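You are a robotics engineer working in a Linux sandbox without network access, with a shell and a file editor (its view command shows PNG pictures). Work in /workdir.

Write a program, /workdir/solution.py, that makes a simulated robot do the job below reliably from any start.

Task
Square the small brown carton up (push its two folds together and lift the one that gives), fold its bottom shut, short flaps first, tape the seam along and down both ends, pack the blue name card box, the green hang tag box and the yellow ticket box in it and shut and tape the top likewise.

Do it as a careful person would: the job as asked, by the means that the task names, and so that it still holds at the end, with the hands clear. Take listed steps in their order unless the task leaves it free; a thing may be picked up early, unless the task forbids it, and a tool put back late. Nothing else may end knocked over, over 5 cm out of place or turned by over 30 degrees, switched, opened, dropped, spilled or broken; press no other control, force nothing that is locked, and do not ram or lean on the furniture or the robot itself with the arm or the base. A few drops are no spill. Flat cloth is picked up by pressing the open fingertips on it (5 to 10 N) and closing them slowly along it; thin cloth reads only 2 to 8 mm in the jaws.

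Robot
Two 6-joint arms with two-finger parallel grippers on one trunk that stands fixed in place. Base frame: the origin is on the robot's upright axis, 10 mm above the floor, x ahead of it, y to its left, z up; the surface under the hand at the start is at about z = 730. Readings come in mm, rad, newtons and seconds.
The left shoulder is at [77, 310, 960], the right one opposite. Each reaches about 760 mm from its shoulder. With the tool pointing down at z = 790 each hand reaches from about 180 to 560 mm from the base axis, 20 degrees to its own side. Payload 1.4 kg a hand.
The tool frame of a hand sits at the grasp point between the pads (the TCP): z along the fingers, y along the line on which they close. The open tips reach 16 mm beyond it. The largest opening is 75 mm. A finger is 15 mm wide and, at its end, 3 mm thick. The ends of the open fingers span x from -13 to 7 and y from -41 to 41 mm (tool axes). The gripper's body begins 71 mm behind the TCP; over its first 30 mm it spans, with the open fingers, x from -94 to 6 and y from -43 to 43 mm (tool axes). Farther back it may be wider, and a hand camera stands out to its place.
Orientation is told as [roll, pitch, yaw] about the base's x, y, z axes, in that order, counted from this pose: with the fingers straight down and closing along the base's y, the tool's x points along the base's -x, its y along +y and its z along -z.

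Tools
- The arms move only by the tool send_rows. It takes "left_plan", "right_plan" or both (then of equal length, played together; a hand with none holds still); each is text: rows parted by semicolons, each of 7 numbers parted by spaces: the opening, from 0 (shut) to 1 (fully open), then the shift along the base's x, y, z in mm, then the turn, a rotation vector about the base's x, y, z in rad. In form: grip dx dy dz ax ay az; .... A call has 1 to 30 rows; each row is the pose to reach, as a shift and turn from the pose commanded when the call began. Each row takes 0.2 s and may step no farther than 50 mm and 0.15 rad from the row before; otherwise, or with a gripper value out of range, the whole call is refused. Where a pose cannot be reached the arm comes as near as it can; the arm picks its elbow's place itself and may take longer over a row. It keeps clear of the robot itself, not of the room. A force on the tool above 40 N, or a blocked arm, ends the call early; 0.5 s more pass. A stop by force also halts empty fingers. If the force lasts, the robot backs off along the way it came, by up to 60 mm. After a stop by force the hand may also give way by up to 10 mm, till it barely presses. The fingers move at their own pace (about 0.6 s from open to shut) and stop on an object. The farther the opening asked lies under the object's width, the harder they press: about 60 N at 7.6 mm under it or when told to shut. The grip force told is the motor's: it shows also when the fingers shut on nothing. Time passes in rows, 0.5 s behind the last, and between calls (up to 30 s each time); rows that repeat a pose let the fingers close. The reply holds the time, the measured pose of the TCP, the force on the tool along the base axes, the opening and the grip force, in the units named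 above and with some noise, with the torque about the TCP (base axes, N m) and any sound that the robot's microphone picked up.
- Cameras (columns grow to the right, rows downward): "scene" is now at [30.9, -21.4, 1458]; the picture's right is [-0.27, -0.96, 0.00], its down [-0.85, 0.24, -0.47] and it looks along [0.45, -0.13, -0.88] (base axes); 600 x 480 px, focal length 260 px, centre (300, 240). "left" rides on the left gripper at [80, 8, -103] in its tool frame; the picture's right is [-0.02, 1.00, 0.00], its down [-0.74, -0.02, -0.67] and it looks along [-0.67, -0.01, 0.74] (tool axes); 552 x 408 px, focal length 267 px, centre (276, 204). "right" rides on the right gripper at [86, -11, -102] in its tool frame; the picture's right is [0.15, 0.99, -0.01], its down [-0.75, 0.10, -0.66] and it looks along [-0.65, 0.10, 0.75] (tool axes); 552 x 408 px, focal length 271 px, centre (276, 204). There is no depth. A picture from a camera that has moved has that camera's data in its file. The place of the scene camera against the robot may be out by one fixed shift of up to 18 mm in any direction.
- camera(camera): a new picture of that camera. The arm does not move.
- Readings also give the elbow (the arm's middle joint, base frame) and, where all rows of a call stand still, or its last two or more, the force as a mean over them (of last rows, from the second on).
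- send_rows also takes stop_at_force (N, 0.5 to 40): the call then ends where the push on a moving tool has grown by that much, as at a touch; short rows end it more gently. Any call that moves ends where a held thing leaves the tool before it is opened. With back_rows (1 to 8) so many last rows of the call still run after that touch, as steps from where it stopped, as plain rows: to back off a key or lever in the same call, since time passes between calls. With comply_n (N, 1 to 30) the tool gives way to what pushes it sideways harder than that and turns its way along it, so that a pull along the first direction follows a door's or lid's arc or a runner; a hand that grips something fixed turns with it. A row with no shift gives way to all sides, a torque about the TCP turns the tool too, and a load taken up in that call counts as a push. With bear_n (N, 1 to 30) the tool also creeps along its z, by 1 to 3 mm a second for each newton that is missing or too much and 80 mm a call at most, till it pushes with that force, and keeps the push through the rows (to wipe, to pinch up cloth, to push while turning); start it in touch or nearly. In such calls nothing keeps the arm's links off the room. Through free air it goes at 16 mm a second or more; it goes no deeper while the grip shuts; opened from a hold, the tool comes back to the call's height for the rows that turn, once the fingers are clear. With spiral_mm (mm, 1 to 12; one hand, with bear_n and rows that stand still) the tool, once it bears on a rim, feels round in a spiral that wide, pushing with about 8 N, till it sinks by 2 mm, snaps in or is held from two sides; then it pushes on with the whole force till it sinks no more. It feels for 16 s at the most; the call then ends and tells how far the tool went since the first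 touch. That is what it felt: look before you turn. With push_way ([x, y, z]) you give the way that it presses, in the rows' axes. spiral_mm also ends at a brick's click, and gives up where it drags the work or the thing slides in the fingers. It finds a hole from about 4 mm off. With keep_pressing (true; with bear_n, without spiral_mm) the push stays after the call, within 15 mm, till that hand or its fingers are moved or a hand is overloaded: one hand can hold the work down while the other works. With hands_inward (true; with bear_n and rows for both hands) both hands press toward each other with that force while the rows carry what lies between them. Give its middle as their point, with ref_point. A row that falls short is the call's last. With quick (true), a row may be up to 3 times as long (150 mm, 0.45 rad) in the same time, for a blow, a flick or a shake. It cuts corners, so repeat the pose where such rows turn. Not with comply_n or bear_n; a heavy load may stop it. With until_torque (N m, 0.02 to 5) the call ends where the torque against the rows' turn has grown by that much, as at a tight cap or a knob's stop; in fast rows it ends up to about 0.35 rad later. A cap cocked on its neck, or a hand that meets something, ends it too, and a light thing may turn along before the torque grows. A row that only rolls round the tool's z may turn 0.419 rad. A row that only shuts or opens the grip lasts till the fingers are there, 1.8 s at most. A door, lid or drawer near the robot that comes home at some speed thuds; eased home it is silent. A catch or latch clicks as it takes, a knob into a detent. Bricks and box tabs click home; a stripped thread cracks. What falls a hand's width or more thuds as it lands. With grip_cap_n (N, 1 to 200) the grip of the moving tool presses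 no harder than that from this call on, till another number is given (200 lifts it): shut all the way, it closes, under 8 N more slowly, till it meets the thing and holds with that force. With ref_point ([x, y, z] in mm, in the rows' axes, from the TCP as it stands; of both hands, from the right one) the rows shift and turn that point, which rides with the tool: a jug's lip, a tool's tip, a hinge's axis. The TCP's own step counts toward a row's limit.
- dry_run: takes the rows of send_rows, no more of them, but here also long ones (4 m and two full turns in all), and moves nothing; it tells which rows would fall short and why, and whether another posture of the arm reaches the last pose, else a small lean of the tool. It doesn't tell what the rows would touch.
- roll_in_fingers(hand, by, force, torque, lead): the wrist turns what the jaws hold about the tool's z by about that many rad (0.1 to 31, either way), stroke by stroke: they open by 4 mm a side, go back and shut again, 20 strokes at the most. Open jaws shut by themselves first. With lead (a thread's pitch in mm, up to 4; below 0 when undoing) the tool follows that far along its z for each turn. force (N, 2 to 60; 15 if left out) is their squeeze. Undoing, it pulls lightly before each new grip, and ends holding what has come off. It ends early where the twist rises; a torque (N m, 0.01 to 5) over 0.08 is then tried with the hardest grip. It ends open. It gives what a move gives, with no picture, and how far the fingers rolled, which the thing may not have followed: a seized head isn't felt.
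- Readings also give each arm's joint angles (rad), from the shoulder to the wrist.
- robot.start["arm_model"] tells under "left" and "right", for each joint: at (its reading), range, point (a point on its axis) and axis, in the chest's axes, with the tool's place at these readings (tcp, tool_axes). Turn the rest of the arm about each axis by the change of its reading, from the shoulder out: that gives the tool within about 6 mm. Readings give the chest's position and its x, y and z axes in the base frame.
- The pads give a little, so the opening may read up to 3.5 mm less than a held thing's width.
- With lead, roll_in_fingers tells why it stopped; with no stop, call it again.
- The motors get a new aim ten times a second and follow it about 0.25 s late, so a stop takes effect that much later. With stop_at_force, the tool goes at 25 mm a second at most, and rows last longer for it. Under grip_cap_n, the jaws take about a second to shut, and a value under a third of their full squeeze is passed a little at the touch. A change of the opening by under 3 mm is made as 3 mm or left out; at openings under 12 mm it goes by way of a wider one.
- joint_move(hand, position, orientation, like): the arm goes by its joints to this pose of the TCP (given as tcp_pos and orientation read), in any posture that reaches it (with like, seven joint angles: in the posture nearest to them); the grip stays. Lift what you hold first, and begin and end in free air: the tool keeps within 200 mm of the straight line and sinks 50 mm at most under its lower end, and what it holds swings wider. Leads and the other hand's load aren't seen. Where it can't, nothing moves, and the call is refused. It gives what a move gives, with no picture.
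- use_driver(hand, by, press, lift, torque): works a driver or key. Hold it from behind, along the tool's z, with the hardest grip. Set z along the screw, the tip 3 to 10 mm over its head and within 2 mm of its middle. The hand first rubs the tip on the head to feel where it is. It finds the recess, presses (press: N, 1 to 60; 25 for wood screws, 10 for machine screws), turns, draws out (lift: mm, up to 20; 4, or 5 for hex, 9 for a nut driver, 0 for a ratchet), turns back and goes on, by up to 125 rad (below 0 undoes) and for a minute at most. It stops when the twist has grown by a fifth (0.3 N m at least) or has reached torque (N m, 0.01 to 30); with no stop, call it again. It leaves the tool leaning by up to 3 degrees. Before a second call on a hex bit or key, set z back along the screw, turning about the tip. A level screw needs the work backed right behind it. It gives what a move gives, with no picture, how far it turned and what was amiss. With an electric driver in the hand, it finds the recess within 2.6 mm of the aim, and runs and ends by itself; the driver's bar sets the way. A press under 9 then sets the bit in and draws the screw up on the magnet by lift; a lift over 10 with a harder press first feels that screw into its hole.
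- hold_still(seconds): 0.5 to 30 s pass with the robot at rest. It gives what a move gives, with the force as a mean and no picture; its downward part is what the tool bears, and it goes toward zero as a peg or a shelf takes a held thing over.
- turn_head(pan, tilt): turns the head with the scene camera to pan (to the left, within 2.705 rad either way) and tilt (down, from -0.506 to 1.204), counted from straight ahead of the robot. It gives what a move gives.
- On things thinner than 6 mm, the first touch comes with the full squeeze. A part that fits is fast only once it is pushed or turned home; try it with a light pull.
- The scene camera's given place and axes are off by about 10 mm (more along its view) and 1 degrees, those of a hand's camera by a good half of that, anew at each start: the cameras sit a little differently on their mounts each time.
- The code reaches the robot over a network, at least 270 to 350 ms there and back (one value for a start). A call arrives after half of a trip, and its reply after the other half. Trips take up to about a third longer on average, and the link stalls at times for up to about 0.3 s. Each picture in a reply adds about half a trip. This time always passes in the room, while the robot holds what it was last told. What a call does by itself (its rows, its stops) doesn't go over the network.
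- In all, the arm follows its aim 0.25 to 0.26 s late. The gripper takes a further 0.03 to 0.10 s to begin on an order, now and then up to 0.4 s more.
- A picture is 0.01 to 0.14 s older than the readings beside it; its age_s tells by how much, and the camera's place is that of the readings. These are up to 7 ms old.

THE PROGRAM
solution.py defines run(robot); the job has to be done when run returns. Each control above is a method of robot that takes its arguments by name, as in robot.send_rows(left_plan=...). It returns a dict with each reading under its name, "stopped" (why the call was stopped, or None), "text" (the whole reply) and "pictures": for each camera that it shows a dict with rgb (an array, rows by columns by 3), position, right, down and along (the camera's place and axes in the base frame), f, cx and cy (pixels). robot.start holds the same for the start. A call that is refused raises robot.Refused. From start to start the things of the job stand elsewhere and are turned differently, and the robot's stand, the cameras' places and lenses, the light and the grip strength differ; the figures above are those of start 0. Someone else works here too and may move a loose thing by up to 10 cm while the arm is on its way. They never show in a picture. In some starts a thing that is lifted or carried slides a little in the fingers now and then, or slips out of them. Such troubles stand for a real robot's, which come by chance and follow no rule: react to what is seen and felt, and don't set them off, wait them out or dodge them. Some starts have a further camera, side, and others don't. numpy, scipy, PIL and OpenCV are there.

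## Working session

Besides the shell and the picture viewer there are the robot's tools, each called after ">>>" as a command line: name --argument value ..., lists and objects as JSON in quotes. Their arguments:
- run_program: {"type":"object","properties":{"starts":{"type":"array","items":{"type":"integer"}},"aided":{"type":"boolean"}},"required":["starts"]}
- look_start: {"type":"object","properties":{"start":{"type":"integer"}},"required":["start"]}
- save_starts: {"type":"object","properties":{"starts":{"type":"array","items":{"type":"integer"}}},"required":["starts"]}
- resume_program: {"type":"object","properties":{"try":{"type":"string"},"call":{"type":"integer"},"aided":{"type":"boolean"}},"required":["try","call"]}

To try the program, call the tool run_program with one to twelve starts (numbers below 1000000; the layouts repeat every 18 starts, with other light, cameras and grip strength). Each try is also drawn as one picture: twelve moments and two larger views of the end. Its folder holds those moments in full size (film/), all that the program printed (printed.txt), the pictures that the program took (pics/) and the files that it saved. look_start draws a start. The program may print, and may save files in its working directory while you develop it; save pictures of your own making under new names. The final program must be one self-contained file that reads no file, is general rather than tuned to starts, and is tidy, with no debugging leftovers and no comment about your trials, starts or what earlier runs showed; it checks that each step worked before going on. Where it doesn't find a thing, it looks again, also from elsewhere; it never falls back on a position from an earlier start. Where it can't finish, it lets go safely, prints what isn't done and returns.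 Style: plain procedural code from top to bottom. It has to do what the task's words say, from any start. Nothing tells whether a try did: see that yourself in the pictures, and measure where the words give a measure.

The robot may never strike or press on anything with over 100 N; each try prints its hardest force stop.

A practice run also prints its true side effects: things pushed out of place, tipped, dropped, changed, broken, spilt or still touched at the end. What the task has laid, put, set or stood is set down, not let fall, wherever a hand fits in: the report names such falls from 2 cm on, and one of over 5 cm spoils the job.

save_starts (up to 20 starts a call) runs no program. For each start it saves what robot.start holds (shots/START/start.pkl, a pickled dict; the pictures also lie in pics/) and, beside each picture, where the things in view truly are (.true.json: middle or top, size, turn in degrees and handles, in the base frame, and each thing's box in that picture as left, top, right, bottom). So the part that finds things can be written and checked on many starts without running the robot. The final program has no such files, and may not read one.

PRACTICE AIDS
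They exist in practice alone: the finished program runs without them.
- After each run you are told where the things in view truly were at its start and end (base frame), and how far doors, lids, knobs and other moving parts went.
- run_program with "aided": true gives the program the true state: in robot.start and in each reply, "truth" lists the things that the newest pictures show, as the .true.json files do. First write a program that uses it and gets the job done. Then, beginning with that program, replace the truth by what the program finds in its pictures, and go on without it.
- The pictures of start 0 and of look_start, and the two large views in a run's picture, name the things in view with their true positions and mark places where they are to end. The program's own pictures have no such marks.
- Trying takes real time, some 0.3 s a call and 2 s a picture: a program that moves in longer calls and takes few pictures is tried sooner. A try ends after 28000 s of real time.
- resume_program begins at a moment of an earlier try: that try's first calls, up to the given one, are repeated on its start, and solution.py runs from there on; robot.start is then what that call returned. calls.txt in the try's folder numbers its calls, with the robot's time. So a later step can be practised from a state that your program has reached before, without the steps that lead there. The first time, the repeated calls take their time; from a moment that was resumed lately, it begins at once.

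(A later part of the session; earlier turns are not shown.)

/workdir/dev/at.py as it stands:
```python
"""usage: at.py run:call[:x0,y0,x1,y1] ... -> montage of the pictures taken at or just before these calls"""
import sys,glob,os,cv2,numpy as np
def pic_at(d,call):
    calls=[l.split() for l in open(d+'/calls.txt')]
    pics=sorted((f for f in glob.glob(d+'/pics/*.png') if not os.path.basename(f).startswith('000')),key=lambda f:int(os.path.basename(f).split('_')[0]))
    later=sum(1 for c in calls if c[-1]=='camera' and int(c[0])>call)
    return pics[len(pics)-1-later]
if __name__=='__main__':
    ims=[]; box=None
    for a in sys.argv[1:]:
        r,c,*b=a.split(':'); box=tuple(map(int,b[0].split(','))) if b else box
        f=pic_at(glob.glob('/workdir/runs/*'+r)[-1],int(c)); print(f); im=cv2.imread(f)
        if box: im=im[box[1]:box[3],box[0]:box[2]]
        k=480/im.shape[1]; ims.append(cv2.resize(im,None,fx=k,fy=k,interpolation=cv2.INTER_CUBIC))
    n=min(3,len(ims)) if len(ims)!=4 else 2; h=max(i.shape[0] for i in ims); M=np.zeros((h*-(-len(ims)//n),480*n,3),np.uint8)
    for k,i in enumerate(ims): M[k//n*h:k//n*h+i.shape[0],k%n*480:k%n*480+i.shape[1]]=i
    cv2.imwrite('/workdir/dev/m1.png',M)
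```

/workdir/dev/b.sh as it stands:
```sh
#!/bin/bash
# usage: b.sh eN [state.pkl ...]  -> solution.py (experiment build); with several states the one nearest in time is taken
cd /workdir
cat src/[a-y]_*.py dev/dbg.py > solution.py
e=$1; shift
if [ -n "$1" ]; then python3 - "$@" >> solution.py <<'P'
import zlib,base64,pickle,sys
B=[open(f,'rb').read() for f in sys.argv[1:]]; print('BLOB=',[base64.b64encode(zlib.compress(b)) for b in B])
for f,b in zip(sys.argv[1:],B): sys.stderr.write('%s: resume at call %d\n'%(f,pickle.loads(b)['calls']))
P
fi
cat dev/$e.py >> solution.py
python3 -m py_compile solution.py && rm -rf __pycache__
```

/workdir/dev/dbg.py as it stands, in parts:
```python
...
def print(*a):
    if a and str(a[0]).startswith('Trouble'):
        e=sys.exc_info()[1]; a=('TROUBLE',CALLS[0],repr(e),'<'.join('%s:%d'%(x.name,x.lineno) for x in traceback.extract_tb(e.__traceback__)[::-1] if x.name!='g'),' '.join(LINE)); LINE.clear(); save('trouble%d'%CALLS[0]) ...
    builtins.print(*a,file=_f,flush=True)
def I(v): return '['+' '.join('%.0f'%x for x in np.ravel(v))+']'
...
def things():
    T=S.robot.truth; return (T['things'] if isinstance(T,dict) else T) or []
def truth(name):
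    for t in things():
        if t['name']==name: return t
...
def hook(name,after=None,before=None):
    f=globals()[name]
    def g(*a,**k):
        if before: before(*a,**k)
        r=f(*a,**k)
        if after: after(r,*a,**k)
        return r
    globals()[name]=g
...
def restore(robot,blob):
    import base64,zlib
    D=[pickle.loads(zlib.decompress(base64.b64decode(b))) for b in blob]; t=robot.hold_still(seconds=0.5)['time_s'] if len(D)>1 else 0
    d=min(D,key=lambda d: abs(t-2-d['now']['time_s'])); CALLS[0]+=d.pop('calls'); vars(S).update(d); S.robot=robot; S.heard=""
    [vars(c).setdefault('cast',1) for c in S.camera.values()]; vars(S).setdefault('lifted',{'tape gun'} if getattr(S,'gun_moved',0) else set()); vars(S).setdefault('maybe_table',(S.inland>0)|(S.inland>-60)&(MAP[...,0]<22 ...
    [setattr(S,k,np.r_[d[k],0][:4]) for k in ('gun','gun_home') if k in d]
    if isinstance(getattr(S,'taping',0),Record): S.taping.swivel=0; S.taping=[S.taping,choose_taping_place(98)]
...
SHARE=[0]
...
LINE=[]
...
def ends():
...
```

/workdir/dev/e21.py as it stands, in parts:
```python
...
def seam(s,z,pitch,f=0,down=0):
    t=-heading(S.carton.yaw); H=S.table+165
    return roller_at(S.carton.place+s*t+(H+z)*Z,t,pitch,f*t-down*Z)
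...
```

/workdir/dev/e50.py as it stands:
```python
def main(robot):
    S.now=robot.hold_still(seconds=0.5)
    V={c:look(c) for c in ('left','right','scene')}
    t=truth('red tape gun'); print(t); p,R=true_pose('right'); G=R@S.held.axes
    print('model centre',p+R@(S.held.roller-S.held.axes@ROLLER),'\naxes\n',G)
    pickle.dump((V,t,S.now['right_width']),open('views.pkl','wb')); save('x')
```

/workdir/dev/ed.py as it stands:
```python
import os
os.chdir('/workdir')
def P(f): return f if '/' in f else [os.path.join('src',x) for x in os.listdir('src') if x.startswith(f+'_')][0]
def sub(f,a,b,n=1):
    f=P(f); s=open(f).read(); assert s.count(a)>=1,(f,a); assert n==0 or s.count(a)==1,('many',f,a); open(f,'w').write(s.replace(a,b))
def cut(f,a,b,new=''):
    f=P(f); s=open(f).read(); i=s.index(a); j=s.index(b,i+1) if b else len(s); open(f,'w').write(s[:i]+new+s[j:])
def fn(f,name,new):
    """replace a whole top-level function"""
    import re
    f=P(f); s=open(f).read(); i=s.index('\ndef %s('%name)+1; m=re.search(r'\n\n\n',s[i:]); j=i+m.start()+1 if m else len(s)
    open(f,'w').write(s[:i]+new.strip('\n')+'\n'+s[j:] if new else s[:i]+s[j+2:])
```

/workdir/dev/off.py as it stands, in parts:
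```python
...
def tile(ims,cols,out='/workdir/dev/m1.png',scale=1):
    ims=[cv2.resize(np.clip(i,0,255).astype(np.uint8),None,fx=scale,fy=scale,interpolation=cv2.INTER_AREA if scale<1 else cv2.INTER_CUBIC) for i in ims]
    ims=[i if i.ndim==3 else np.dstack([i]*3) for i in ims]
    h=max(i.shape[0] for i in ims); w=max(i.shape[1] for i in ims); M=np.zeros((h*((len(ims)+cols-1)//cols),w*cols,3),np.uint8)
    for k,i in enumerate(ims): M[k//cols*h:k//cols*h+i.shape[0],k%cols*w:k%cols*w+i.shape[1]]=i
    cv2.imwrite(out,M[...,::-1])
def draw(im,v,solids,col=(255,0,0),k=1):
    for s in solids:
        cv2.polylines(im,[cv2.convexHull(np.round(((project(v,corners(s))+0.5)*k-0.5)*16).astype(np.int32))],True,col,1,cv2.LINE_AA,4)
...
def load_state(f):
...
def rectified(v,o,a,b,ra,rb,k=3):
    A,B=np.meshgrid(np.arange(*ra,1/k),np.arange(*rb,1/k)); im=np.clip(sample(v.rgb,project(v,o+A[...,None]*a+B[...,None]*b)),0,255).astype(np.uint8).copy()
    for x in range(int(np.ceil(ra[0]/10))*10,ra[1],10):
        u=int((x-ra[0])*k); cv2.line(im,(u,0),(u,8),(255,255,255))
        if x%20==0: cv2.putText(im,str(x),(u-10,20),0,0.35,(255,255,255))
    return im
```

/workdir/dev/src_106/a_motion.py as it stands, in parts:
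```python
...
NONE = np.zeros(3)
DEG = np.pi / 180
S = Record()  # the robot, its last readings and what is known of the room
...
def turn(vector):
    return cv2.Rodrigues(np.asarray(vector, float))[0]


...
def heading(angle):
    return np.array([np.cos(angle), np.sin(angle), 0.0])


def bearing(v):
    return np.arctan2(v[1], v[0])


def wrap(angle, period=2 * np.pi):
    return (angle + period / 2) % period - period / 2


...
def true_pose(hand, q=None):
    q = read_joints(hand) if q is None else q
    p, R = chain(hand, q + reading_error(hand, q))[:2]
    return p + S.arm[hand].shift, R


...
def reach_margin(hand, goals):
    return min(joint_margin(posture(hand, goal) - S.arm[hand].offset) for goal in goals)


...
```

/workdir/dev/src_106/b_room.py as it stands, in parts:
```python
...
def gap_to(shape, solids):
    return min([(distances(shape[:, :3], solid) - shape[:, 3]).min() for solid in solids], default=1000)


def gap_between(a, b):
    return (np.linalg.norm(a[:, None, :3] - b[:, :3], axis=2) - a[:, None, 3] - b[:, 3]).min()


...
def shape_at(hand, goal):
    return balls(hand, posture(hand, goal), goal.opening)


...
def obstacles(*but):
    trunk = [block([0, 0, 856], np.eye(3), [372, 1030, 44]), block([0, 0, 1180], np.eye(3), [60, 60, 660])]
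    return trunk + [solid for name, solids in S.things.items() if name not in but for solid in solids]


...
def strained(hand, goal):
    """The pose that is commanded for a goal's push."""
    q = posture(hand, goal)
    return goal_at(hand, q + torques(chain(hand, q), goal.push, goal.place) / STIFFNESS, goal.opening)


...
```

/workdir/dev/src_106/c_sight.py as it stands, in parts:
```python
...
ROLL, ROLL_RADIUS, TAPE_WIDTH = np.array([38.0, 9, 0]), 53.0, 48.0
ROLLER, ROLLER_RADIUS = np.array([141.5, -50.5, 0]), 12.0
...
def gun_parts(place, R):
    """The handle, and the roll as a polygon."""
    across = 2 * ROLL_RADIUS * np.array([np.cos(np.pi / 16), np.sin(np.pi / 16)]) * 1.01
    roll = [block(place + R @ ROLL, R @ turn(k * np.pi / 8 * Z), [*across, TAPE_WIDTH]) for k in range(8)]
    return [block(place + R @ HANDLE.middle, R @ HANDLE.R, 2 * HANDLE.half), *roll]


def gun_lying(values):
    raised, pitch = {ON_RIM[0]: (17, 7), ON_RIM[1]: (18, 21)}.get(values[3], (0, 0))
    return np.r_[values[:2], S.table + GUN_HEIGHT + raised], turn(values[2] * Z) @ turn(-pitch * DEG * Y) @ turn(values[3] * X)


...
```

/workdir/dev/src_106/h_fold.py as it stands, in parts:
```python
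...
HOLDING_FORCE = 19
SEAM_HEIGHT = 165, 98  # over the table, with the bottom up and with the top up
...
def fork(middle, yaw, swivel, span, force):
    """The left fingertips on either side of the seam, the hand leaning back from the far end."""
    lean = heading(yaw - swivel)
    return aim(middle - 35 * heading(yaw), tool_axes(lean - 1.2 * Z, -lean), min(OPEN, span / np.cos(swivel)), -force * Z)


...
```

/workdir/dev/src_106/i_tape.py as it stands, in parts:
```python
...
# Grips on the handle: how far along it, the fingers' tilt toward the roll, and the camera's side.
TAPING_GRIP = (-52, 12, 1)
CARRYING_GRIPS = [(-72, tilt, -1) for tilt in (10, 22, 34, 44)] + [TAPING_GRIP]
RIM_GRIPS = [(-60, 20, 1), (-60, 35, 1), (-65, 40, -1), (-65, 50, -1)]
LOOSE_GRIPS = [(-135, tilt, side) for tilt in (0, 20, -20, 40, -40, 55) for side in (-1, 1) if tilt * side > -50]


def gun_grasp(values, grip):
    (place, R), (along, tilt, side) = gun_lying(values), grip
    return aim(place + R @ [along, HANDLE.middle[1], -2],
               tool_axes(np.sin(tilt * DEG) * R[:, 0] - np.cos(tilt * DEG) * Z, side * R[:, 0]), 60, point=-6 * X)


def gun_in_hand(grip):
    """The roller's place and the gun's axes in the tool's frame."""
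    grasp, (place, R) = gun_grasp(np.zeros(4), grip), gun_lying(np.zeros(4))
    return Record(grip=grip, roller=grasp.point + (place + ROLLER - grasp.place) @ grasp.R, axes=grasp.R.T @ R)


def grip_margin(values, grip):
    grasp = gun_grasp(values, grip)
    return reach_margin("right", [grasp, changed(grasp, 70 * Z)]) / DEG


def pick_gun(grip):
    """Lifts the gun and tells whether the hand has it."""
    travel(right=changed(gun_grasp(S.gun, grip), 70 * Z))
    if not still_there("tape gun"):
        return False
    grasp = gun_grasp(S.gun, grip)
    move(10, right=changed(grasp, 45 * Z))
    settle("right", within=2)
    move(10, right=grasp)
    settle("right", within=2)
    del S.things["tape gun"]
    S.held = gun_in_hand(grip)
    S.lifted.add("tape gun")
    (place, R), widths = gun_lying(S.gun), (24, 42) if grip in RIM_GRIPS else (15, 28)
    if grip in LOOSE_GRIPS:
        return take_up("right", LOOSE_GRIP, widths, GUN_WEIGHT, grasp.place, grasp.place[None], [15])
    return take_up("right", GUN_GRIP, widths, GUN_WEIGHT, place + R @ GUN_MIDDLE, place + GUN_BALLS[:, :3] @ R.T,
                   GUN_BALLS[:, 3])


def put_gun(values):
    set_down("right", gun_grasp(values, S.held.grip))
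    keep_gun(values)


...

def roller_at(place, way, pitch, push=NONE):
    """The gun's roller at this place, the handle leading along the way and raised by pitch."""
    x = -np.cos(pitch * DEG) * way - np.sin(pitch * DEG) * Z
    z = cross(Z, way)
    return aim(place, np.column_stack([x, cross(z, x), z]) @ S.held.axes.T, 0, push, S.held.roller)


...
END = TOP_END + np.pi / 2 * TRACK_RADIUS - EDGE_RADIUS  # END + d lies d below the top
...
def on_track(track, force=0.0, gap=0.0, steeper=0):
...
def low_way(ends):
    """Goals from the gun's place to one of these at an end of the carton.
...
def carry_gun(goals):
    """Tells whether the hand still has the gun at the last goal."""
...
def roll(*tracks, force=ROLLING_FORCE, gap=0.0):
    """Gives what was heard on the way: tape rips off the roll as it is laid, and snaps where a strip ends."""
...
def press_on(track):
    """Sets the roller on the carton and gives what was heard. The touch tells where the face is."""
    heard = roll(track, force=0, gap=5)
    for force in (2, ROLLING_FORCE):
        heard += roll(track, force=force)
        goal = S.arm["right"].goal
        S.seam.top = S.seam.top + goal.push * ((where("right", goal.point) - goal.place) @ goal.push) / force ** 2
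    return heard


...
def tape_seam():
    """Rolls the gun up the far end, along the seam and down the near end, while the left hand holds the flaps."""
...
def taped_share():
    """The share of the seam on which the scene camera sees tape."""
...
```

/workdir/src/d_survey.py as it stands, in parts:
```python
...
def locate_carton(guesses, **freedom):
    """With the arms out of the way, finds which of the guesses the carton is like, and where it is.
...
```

View /workdir/dev/m1.png

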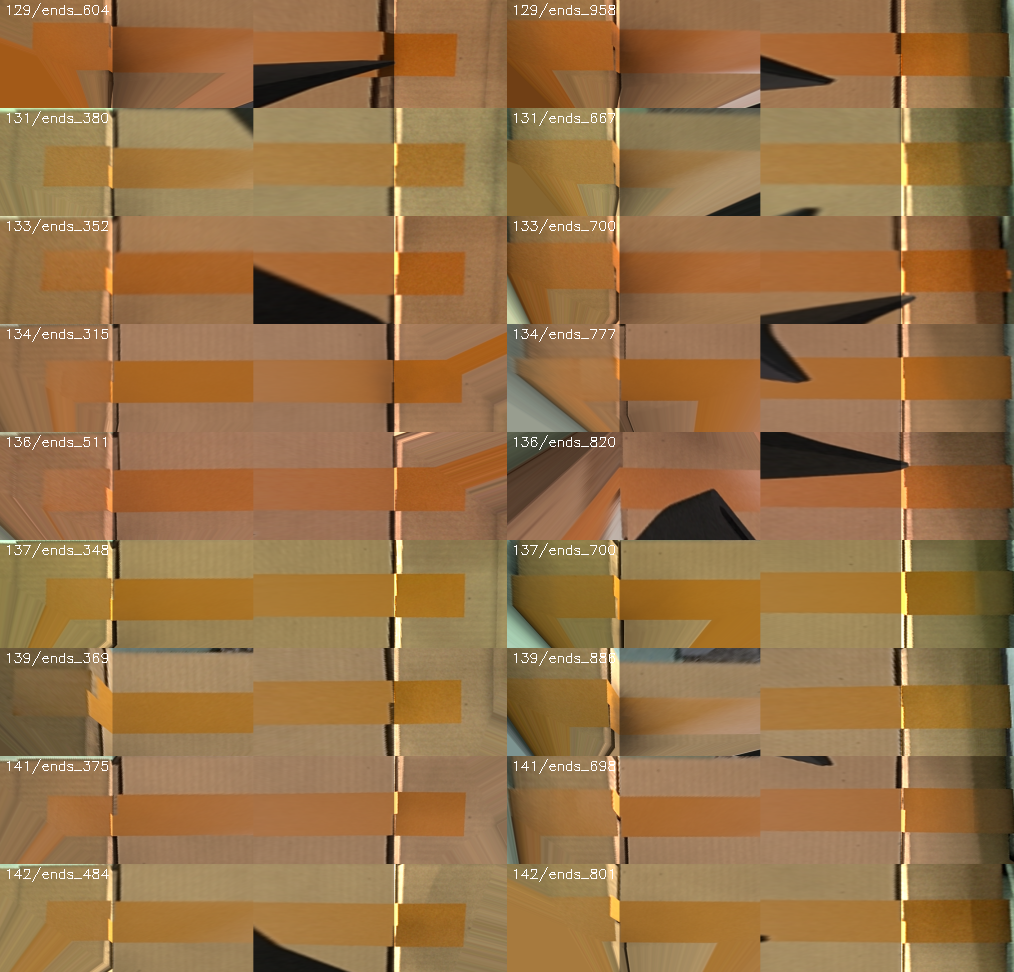

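```bash
cd /workdir && cat > dev/s42.py <<'P'
exec(open('/workdir/dev/off.py').read())
from scipy.optimize import least_squares
ims=[]
for r in ('108_start134','109_start134'):
    load_state(f'/workdir/runs/{r}/state_x.pkl'); V,t,w=pickle.load(open(f'/workdir/runs/{r}/views.pkl','rb')); v=V['right']
    p,R=true_pose('right'); G=R@S.held.axes; c=p+R@(S.held.roller-S.held.axes@ROLLER)
    h=np.array(t['handles'][0])-t['centre']
    def res(a):
        g=G@turn(a*DEG); return np.r_[wrap(bearing(g[:,0])/DEG-t['yaw'],180)/0.3,(np.arccos(g[2,2])/DEG-t['tilt'])/.3,(g@[-94,-17,0]-h)/.5]
    a=least_squares(res,np.zeros(3)); print(r,'true rot',a.x,a.fun,'shift',(t['centre']-c)@G,'cam in gun',(v.place-c)@G)
    ims.append(rectified(v,c+G@(ROLL+24*Z),G[:,1],-G[:,0],(-70,70),(-30,110),4))
tile(ims,2)
P
python3 dev/s42.py
```

```text
108_start134 true rot [1.71 5.88 2.49] [-0.05  0.05  0.06 -0.12 -0.12] shift [ 2.54  3.88 -3.95] cam in gun [ 14.22 -13.21 110.7 ]
109_start134 true rot [-0.16  4.22  1.88] [-0.42  0.45 -0.23 -0.83  0.18] shift [ 1.44  1.78 -2.29] cam in gun [ 14.22 -13.21 110.7 ]
```

View /workdir/dev/m1.png

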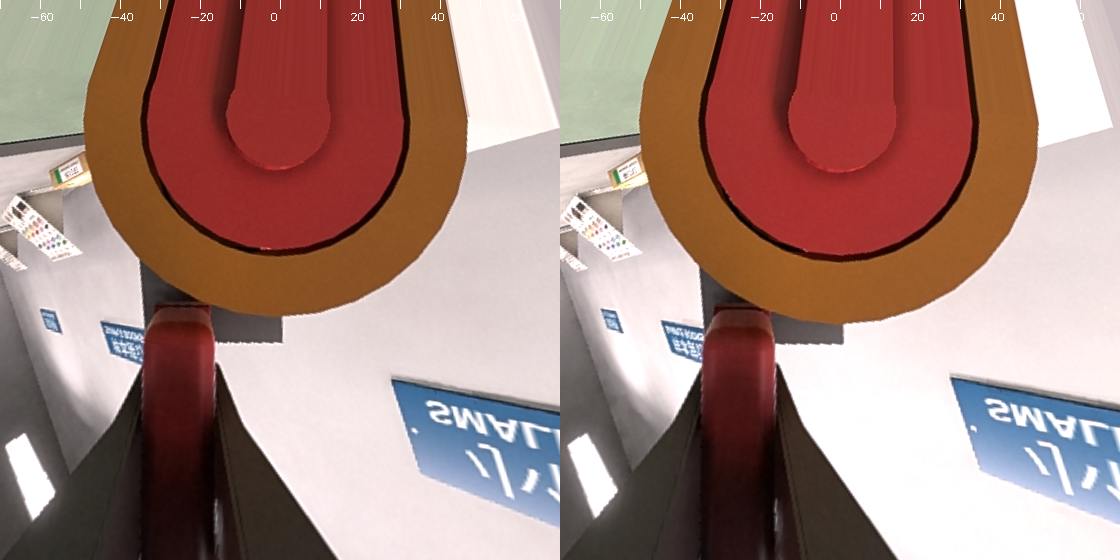

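```bash
cd /workdir && grep -h -A6 '"red tape gun"' shots/*/pics/*scene.true.json | tr -d ' \n' | head -c 300; echo; python3 - <<'P'
import glob,json
print({tuple(t['size']) for f in glob.glob('/workdir/shots/*/pics/*.true.json') for t in json.load(open(f))['things'] if t['name']=='red tape gun'}, len(glob.glob('/workdir/shots/*')))
exec(open('/workdir/dev/ed.py').read())
sub('i','''def roller_at(place''','''def see_gun_in_hand():
    """The gun droops and slides a little in the fingers. The hand's camera tells by the roll how it sits now."""
    view, (p, R), gripped = look("right"), true_pose("right"), gun_in_hand(TAPING_GRIP)

    def sitting(values):
        droop = turn(values[3] * gripped.axes[:, 1])
        return droop @ (gripped.roller + gripped.axes @ values[:3]), droop @ gripped.axes

    def model(values):
        roller, axes = sitting(values)
        return gun_parts(p + R @ (roller - axes @ ROLLER), R @ axes)

    values, share = fit([view], model, [0, 0, 0, 3 * DEG], [8, 2, 1.2, 6 * DEG], (30, 20, 10, 5, 3), redness)
    if share > 0.3:
        S.held.roller, S.held.axes = sitting(values)


def roller_at(place''')
P
cat > dev/s43.py <<'P'
exec(open('/workdir/dev/off.py').read())
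ims=[]; _fit=fit
def fit(*a):
    r=_fit(*a); print(r[0][:3],r[0][3]/DEG,r[1]); im=np.clip(v.rgb,0,255).astype(np.uint8); draw(im,v,a[1](r[0])[1:],(0,255,0)); ims.append(im); return r
for r in ('108_start134','109_start134'):
    load_state(f'/workdir/runs/{r}/state_x.pkl'); V,t,w=pickle.load(open(f'/workdir/runs/{r}/views.pkl','rb')); v=V['right']
    look=lambda n: v
    see_gun_in_hand()
tile(ims,2)
P
python3 dev/s43.py
```

```text
{"time_s":0.0,"things":[{"name":"smallbrowncarton","centre":[416.0,-164.0,744.0],"size":[220.0,91.0,4.0],"yaw":-85.0,"tilt":0,"foot_top_z":[743.0,746.0]},{"name":"bluenamecardbox","centre":[357.0,25.0,761.0],"size":[95.0,56.0,36.0],"yaw":-24.0,"tilt":0,"foot_top_z":[743.0,778.0],"box":[238,260,269,3
{(307.0, 125.0, 58.0)} 18
[ 0.21  0.51 -0.11] 6.080172051593479 0.5217391304347826
[0.01 0.51 0.03] 3.4245403057230788 0.5227272727272727
```

```bash
cd /workdir && cat > dev/s44.py <<'P'
exec(open('/workdir/dev/off.py').read())
for r in (127,129,131,134,135,136,139,142):
    load_state(f'/workdir/runs/107_start{r}/state_07.pkl'); trunk,leaflet=obstacles(*S.things),S.things['leaflet']
    for T,height in zip(S.taping,SEAM_HEIGHT):
        o=[]
        for tilt in (8,12,16,19):
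            S.held=gun_in_hand((-52,tilt,1)); S.seam=Record(top=T.place+(S.table+height)*Z,way=-heading(T.yaw))
            track=[on_track(t,gap=8) for t in (-END-52,-END-30,-END,-41,END+30)]+[on_track(END+57,steeper=6)]
            arm=[shape_at('right',g) for g in track]; left=shape_at('left',strained('left',fork(S.seam.top,T.yaw,T.swivel,38,HOLDING_FORCE))); A=np.vstack([s[:-8] for s in arm])
            o.append('%3.0f %3.0f tr%3.0f lf%3.0f arm%3.0f'%(reach_margin('right',track[:4])/DEG,reach_margin('right',track[4:])/DEG,gap_to(A,trunk),gap_to(A,leaflet),gap_between(left,np.vstack(arm[:4]))))
        print(r,int(height),' | '.join(o))
P
python3 dev/s44.py
```

```text
127 165  23  15 tr 36 lf225 arm102 |  17  17 tr 33 lf230 arm103 |  10  20 tr 29 lf234 arm105 |   6  22 tr 27 lf237 arm106
127 98  25  10 tr 38 lf183 arm106 |  20  15 tr 42 lf188 arm108 |  15  17 tr 41 lf192 arm109 |  11  18 tr 39 lf196 arm110
129 165  22  14 tr 23 lf175 arm101 |  15  17 tr 20 lf179 arm103 |   9  19 tr 17 lf184 arm105 |   4  21 tr 14 lf187 arm106
129 98  22  14 tr 49 lf127 arm106 |  17  15 tr 47 lf132 arm107 |  11  17 tr 44 lf136 arm109 |   7  18 tr 37 lf139 arm110
131 165  22  15 tr 31 lf198 arm103 |  16  17 tr 27 lf203 arm104 |  10  20 tr 24 lf207 arm106 |   5  22 tr 22 lf211 arm107
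131 98  25  14 tr 33 lf162 arm105 |  20  15 tr 31 lf166 arm107 |  15  17 tr 31 lf171 arm108 |  11  18 tr 29 lf174 arm109
134 165  21   6 tr 18 lf123 arm110 |  24   9 tr 13 lf129 arm111 |  27  12 tr  7 lf134 arm112 |  30  14 tr  2 lf134 arm112
134 98  31   6 tr 10 lf117 arm117 |  33   9 tr 11 lf117 arm118 |  36  12 tr -1 lf117 arm119 |  38  14 tr-11 lf117 arm119
135 165  21  14 tr 39 lf160 arm103 |  15  16 tr 36 lf163 arm105 |   9  19 tr 33 lf165 arm107 |   4  21 tr 31 lf167 arm108
135 98  24  14 tr 47 lf141 arm105 |  20  15 tr 47 lf142 arm106 |  15  17 tr 42 lf143 arm108 |  11  19 tr 35 lf145 arm109
136 165  19   6 tr 19 lf119 arm110 |  22   9 tr 14 lf124 arm111 |  25  12 tr  8 lf128 arm112 |  28  14 tr  2 lf132 arm112
136 98  28   5 tr  7 lf120 arm116 |  31   8 tr 10 lf120 arm116 |  33  11 tr -2 lf120 arm117 |  36  13 tr-12 lf120 arm117
139 165  22  16 tr 36 lf 70 arm102 |  15  19 tr 32 lf 73 arm104 |   9  21 tr 30 lf 77 arm106 |   4  23 tr 28 lf 80 arm107
139 98  24  14 tr 46 lf 54 arm105 |  19  15 tr 43 lf 54 arm106 |  14  17 tr 40 lf 55 arm108 |  10  18 tr 33 lf 56 arm109
142 165  21  18 tr 27 lf197 arm 98 |  15  21 tr 24 lf201 arm100 |   9  23 tr 21 lf206 arm102 |   4  25 tr 19 lf210 arm103
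142 98  24  14 tr 45 lf155 arm103 |  19  15 tr 43 lf160 arm105 |  14  17 tr 40 lf165 arm106 |  10  19 tr 33 lf168 arm107
```

```bash
cd /workdir && python3 - <<'P'
exec(open('/workdir/dev/ed.py').read())
fn('i','gun_in_hand','''def gun_in_hand(seat):
    """The roller's place and the gun's axes in the tool's frame, with the gun taken for taping."""
    grasp, place = gun_grasp(np.zeros(4), TAPING_GRIP), gun_lying(np.zeros(4))[0]
    axes = grasp.R.T @ turn(seat[3] * Y)
    return Record(roller=grasp.point + axes @ (place + ROLLER + seat[:3] - grasp.place), axes=axes)
''')
fn('i','see_gun_in_hand','''def see_gun_in_hand():
    """The gun droops and slides a little in the fingers. The hand's camera tells by the roll how it sits now."""
    view, (p, R) = look("right"), true_pose("right")

    def model(seat):
        held = gun_in_hand(seat)
        return gun_parts(p + R @ (held.roller - held.axes @ ROLLER), R @ held.axes)

    seat, share = fit([view], model, USUAL_SEAT, [8, 2, 1.2, 6 * DEG], (40, 25, 12, 6, 3), redness)
    if share > 0.25:
        S.held = gun_in_hand(seat)
''')
sub('i','TAPING_GRIP = (-52, 12, 1)','TAPING_GRIP = (-52, 8, 1)')
sub('i','''if tilt * side > -50]
''','''if tilt * side > -50]
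USUAL_SEAT = np.array([0, 0, 0, 4 * DEG])  # how far the held gun has slid along its axes, and drooped
''')
sub('i','    S.held = gun_in_hand(grip)\n','    S.grip, S.held = grip, gun_in_hand(USUAL_SEAT)\n')
sub('i','S.held.grip','S.grip')
sub('k','gun_in_hand(TAPING_GRIP)','gun_in_hand(USUAL_SEAT)')
sub('i','''    heard = roll(track, force=0, gap=5)
''','''    see_gun_in_hand()
    heard = roll(track, force=0, gap=5)
''')
sub('/workdir/dev/dbg.py',"vars(S).setdefault('doubted',NONE);","vars(S).setdefault('doubted',NONE); vars(S).setdefault('grip',TAPING_GRIP);")
open('/workdir/dev/dbg.py','a').write('''def true_rot():
    t=truth('red tape gun')
    if not t: return ''
    G=true_pose('right')[1]@S.held.axes; h=np.array(t['handles'][0])-t['centre']; a=np.zeros(3)
    def res(a): g=G@turn(a*DEG); return np.r_[wrap(bearing(g[:,0])/DEG-t['yaw'],180)/0.3,(np.arccos(g[2,2])/DEG-t['tilt'])/.3,(g@[-94,-17,0]-h)/.5]
    for _ in range(4): a=a-np.linalg.lstsq(np.column_stack([(res(a+.01*e)-res(a))/.01 for e in np.eye(3)]),res(a),rcond=None)[0]
    return I(a)
FITTED=[0]; hook('fit',lambda r,*a,**k: FITTED.__setitem__(0,r[0]))
hook('see_gun_in_hand',lambda r: LINE.append('<%s %.1f %.2f %s>'%(I(FITTED[0][:3]),FITTED[0][3]/DEG,SHARE[0],true_rot())))
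''')
P
grep -n "S.held\b\|S.held\." src/*.py | wc -l
cat > dev/s45.py <<'P'
exec(open('/workdir/dev/off.py').read())
D={}
for f in sorted(glob.glob('/workdir/runs/*/state_01.pkl')): D[int(f.split('start')[1].split('/')[0])%18]=f
for k in sorted(D):
    load_state(D[k]); print(k,np.round(S.gun[:3]/[1,1,DEG]),*['%.0f'%grip_margin(S.gun,(-52,t,1)) for t in (8,12)],'|',*['%.0f'%grip_margin(S.gun,g) for g in CARRYING_GRIPS[:4]])
P
python3 dev/s45.py
```

```text
6
0 [ 541. -559.   -7.] -33 -32 | 21 44 68 65
1 [ 640. -534.  -10.] -48 -48 | -18 11 36 57
2 [ 481. -522.  -41.] -46 -46 | 45 62 49 39
3 [ 564. -464.  -23.] -55 -55 | 28 54 66 55
4 [ 335. -547.    7.] -1 0 | 40 48 50 45
5 [ 468. -509.  -39.] -51 -51 | 44 58 45 36
6 [ 337. -608.   71.] 13 8 | -8 -14 -23 -30
7 [ 538. -600.   -5.] -27 -27 | 7 28 51 60
8 [ 472. -501.   16.] -7 -6 | 36 49 61 54
9 [ 521. -729.   40.] -74 -74 | -74 -75 -77 -80
10 [ 444. -440.  -61.] -10 -9 | 49 52 44 38
11 [ 451. -533.   -6.] -29 -28 | 46 61 50 42
12 [ 370. -608.   35.] 26 25 | 25 24 20 16
13 [ 373. -648.   32.] 21 22 | 21 20 17 13
14 [ 608. -617.  -40.] -55 -55 | -25 6 31 51
15 [ 435. -602.  -27.] -43 -43 | 43 61 53 43
16 [ 631. -493.   30.] -16 -11 | -32 -16 3 14
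17 [ 483. -585.   51.] -4 -5 | 1 -5 -10 -16
```

```bash
cd /workdir && cat > dev/e51.py <<'P'
def main(robot):
    tape_seam(); carry_gun(low_way([S.arm["right"].goal])[::-1]); put_gun(S.gun); locate_carton([S.carton]); taped_share(); ends()
P
dev/b.sh e51 runs/107_start127/state_held7.pkl runs/107_start135/state_held7.pkl
```

```text
runs/107_start127/state_held7.pkl: resume at call 321
runs/107_start135/state_held7.pkl: resume at call 432
```

>>> resume_program --try "107_start127" --call 321 --aided true

```text
start 127: the program ran to its end; ended at 881 s after 9 calls; force stops 0; side effects: small carton back bottom is still touched; small carton front bottom is still touched; picture: runs/110_start127/film.png
truly, at the start (base frame, mm): small brown carton middle [417.0, -110.0, 733.0], turned -74.0 degrees; blue name card box middle [674.0, 186.0, 747.0], turned -142.0 degrees; small brown carton inside top [379.0, -122.0, 805.0], turned -74.0 degrees; green hang tag box middle [417.0, 88.0, 747.0], turned -115.0 degrees; yellow ticket box middle [682.0, 11.0, 747.0], turned 146.0 degrees; small brown carton left bottom flap middle [331.0, -94.0, 740.0], turned to 0.0 degrees (shut 90.0, open 0.0); small brown carton front bottom flap middle [339.0, -134.0, 733.0], turned to 0.0 degrees (shut 90.0, open 0.0); small brown carton left wall middle [405.0, -72.0, 740.0], turned to 2.0 degrees (shut 90.0, open 0.0); small brown carton back bottom flap middle [378.0, -268.0, 742.0], turned to 0.0 degrees (shut 90.0, open 0.0); small brown carton left top flap middle [480.0, -50.0, 740.0], turned to 0.0 degrees (shut 90.0, open 0.0); small brown carton back wall middle [456.0, -245.0, 742.0], turned to 178.0 degrees (shut 90.0, open 0.0); small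 brown carton front top flap middle [495.0, -87.0, 733.0], turned to 0.0 degrees (shut 90.0, open 0.0); small brown carton back top flap middle [534.0, -222.0, 742.0], turned to 0.0 degrees (shut 90.0, open 0.0)
truly, at the end (base frame, mm): small brown carton middle [436.0, -55.0, 848.0], turned -2.0 degrees; blue name card box middle [517.0, 239.0, 747.0], turned 172.0 degrees; small brown carton inside top [439.0, 17.0, 888.0], turned -2.0 degrees; green hang tag box middle [370.0, 264.0, 747.0], turned -7.0 degrees; yellow ticket box middle [597.0, 346.0, 747.0], turned -175.0 degrees; small brown carton left bottom flap middle [366.0, 18.0, 890.0], turned to 90.1 degrees (shut 90.0, open 0.0); small brown carton front bottom flap middle [437.0, -20.0, 899.0], turned to 81.0 degrees (shut 90.0, open 0.0); small brown carton back bottom flap middle [447.0, 53.0, 899.0], turned to 81.3 degrees (shut 90.0, open 0.0); small brown carton left wall middle [330.0, 21.0, 848.0], turned to 87.2 degrees (shut 90.0, open 0.0); small brown carton back wall middle [448.0, 88.0, 848.0], turned to 92.8 degrees (shut 90.0, open 0.0); small brown carton left top flap middle [330.0, 21.0, 771.0], turned to 0.0 degrees (shut 90.0, open 0.0); small brown carton right wall middle [554.0, 12.0, 848.0], turned to 87.2 degrees (shut 90.0, open 0.0); red tape gun middle [624.0, -13.0, 761.0], turned -118.0 degrees
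truly, parts that move: small brown carton left bottom flap turns from 90 (shut) to 0 (open) degrees: 0 at the start, 0 to 157.8 on the way, 90.1 at the end; small brown carton front bottom flap turns from 90 (shut) to 0 (open) degrees: 0 at the start, -2.1 to 90.3 on the way, 81 at the end; small brown carton left wall turns from 90 (shut) to 0 (open) degrees: 2 at the start, 2 to 135 on the way, 87.2 at the end; small brown carton back bottom flap turns from 90 (shut) to 0 (open) degrees: 0 at the start, -2 to 90.3 on the way, 81.3 at the end; small brown carton left top flap turns from 90 (shut) to 0 (open) degrees: 0 at the start, 0 to 0 on the way, 0 at the end; small brown carton back wall turns from 90 (shut) to 0 (open) degrees: 178 at the start, 45 to 178 on the way, 92.8 at the end; small brown carton front top flap turns from 90 (shut) to 0 (open) degrees: 0 at the start, -1.1 to 2.4 on the way, 1.3 at the end; small brown carton back top flap turns from 90 (shut) to 0 (open) degrees: 0 at the start, -1 to 2.3 on the way, 0.4 at the end
```

>>> resume_program --try "107_start135" --call 432 --aided true

```text
start 135: the program ran to its end; ended at 1254 s after 104 calls; force stops 0; side effects: none; picture: runs/111_start135/film.png
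truly, at the start (base frame, mm): blue name card box middle [612.0, -72.0, 754.0], turned -65.0 degrees; small brown carton inside top [341.0, -234.0, 809.0], turned -93.0 degrees; green hang tag box middle [375.0, -29.0, 754.0], turned -94.0 degrees; yellow ticket box middle [490.0, -11.0, 754.0], turned -97.0 degrees; small brown carton back bottom flap middle [292.0, -371.0, 746.0], turned to 0.0 degrees (shut 90.0, open 0.0); small brown carton front bottom flap middle [300.0, -232.0, 737.0], turned to 0.0 degrees (shut 90.0, open 0.0); small brown carton back wall middle [373.0, -376.0, 746.0], turned to 178.0 degrees (shut 90.0, open 0.0); small brown carton left bottom flap middle [306.0, -192.0, 744.0], turned to 0.0 degrees (shut 90.0, open 0.0); small brown carton left wall middle [383.0, -196.0, 744.0], turned to 2.0 degrees (shut 90.0, open 0.0); small brown carton back top flap middle [454.0, -380.0, 746.0], turned to 0.0 degrees (shut 90.0, open 0.0); small brown carton front top flap middle [462.0, -240.0, 737.0], turned to 0.0 degrees (shut 90.0, open 0.0); small brown carton left top flap middle [460.0, -200.0, 744.0], turned to 0.0 degrees (shut 90.0, open 0.0)
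truly, at the end (base frame, mm): small brown carton middle [434.0, -71.0, 852.0], turned -2.0 degrees; blue name card box middle [506.0, 242.0, 754.0], turned -6.0 degrees; small brown carton inside top [436.0, 1.0, 892.0], turned -2.0 degrees; green hang tag box middle [632.0, 87.0, 754.0], turned -19.0 degrees; yellow ticket box middle [636.0, 193.0, 754.0], turned -8.0 degrees; red tape gun middle [471.0, -643.0, 764.0], turned 25.0 degrees
truly, parts that move: small brown carton back bottom flap turns from 90 (shut) to 0 (open) degrees: 0 at the start, -3.8 to 90.4 on the way, 90.4 at the end; small brown carton front bottom flap turns from 90 (shut) to 0 (open) degrees: 0 at the start, -4.4 to 90.4 on the way, 90.3 at the end; small brown carton back wall turns from 90 (shut) to 0 (open) degrees: 178 at the start, 45 to 178 on the way, 92.1 at the end; small brown carton left bottom flap turns from 90 (shut) to 0 (open) degrees: 0 at the start, 0 to 160 on the way, 90.3 at the end; small brown carton left wall turns from 90 (shut) to 0 (open) degrees: 2 at the start, 2 to 135 on the way, 87.9 at the end; small brown carton back top flap turns from 90 (shut) to 0 (open) degrees: 0 at the start, -0.9 to 2.1 on the way, 1 at the end; small brown carton front top flap turns from 90 (shut) to 0 (open) degrees: 0 at the start, -0.8 to 2.4 on the way, 1 at the end; small brown carton left top flap turns from 90 (shut) to 0 (open) degrees: 0 at the start, 0 to 0 on the way, 0 at the end
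```

```bash
cd /workdir && for d in runs/110_* runs/111_*; do echo $d; grep -v "^NOTE.*heard: [rsn]\|meas" $d/out.txt | sed 's/t90 .*\[/ [/' | cut -c1-330; done
```

```text
runs/110_start127
NOTE 325 carry_gun<tape_far_end ['stopped in row 22 (right hand): the held thing left the tool; '] [5 31 72 33 74 -70]
FAILED 327 Failed('the tape gun has slipped out of the hand') tape_far_end:2364<tape_seam:2398<main:2773<run:2681
## 330 crash  C[436 -55 848] y-2 t90 bb=81 fb=81 lb=90 sh=87
runs/111_start135
  land True 474 <[1 0 -0] 6.4 0.49 [-0 1 1]> f-128,-55 -123,-56 -123,-49R -122,-47 -122,-45 -122,-43RR -123,-36R -122,-36 -122,-31 -123,-27 -122,-18R <[1 1 -0] 6.4 0.47 [1 1 2]> f-94,9 -96,7R | bb=90 fb=90 lb=90 sh=88 [-3 -2 1]
  top 478 -44,8RRR | bb=90 fb=90 lb=90 sh=88 [-2 -3 0]
  top 488 70,4RRRRRR | bb=90 fb=90 lb=90 sh=88 [-0 -2 2]
  land True 504 80,4R 86,4 89,4 92,3 96,4R <[0 1 -0] 6.3 0.53 [0 2 2]> f122,-28 119,-27R | bb=90 fb=90 lb=90 sh=88 [-4 -0 -3]
  cut 514 119,-32 119,-38 120,-41 119,-45R | bb=90 fb=90 lb=90 sh=88 [-2 -2 -4]
SEE 529 BOTTOM_UP [442 1] yaw -2 sh 90 0.61  | 
TAPED 0.48
[-0.63 -0.6  -0.5 ] 0.6036888051177273
[ 0.86 -0.05 -0.5 ] 0.8651638862082449
```

```bash
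cd /workdir; grep -n "def is_tape" -B14 -A22 src/c_sight.py; python3 dev/at.py 111_start135:530:200,150,340,290 107_start135:589 107_start141:369; python3 - <<'P'
import cv2,glob,numpy as np
a=cv2.imread('/workdir/dev/m1.png'); b=cv2.imread(glob.glob('/workdir/runs/111_start135/ends*')[0]); b=cv2.resize(b,(a.shape[1],200)); cv2.imwrite('/workdir/dev/m1.png',np.vstack([a,b]))
P
```

```text
212-
213-
214-def patch(x0, x1, y0, y1):
215-    return lambda x, y: (x > x0) & (x < x1) & (y > y0) & (y < y1)
216-
217-
218-def is_table(top):
219-    return top.seen & (top.red < -0.08) & (top.red > -0.33) & (top.blue < -0.02) & (top.blue > -0.33)
220-
221-
222-def is_card(top):
223-    return top.seen & (top.red > 0.02) & (top.red < 0.33) & (top.blue < -0.18) & (top.blue > -0.6)
224-
225-
226:def is_tape(top):
227-    return top.seen & (top.red > 0.26) & (top.red < 0.55) & (top.blue < -0.52)
228-
229-
230-def find_table(view):
231-    """Takes grey from the robot's base plate, then finds the table's top and the leaflet that stands on it."""
232-    plate = np.array([[[x, y, 866] for x in (90, 110, 130) for y in (-130, -90, 60, 100)]], float)
233-    S.grey = np.median(sample(view.rgb, project(view, plate))[0], 0)
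234-    S.grey /= S.grey[1]
235-    top = top_view(view, S.table)
236-    parts, count = ndimage.label(ndimage.binary_opening(is_table(top), iterations=3))
237-    if not count:
238-        raise Failed("the table is not seen")
239-    sizes = np.bincount(parts.ravel())[1:]
240-    green = np.isin(parts, 1 + np.flatnonzero(sizes > 0.08 * sizes.max()))
241-    hull = cv2.convexHull(np.argwhere(green)[:, ::-1].astype(np.int32))
242-    inside = cv2.fillConvexPoly(np.zeros(green.shape, np.uint8), hull, 1)
243-    S.inland = CELL * ndimage.distance_transform_edt(inside)
244-    S.maybe_table = ndimage.binary_dilation(inside, iterations=24, mask=ndimage.binary_dilation(~top.seen, iterations=3))
245-    paper = top.seen & (top.red > -0.06) & (S.inland > 0)
246-    white = paper & (top.red < 0.09) & (np.abs(top.blue) < 0.14) & (top.light > 0.85 * np.median(top.light[green]))
247-    score, foot, yaw = best_place([(white, patch(0, 22, -210, 210), 250),
248-                                   (-1.0 * white, patch(-25, 0, -210, 210), 250),
/workdir/runs/111_start135/pics/585_scene.png
/workdir/runs/107_start135/pics/631_scene.png
/workdir/runs/107_start141/pics/406_scene.png
```

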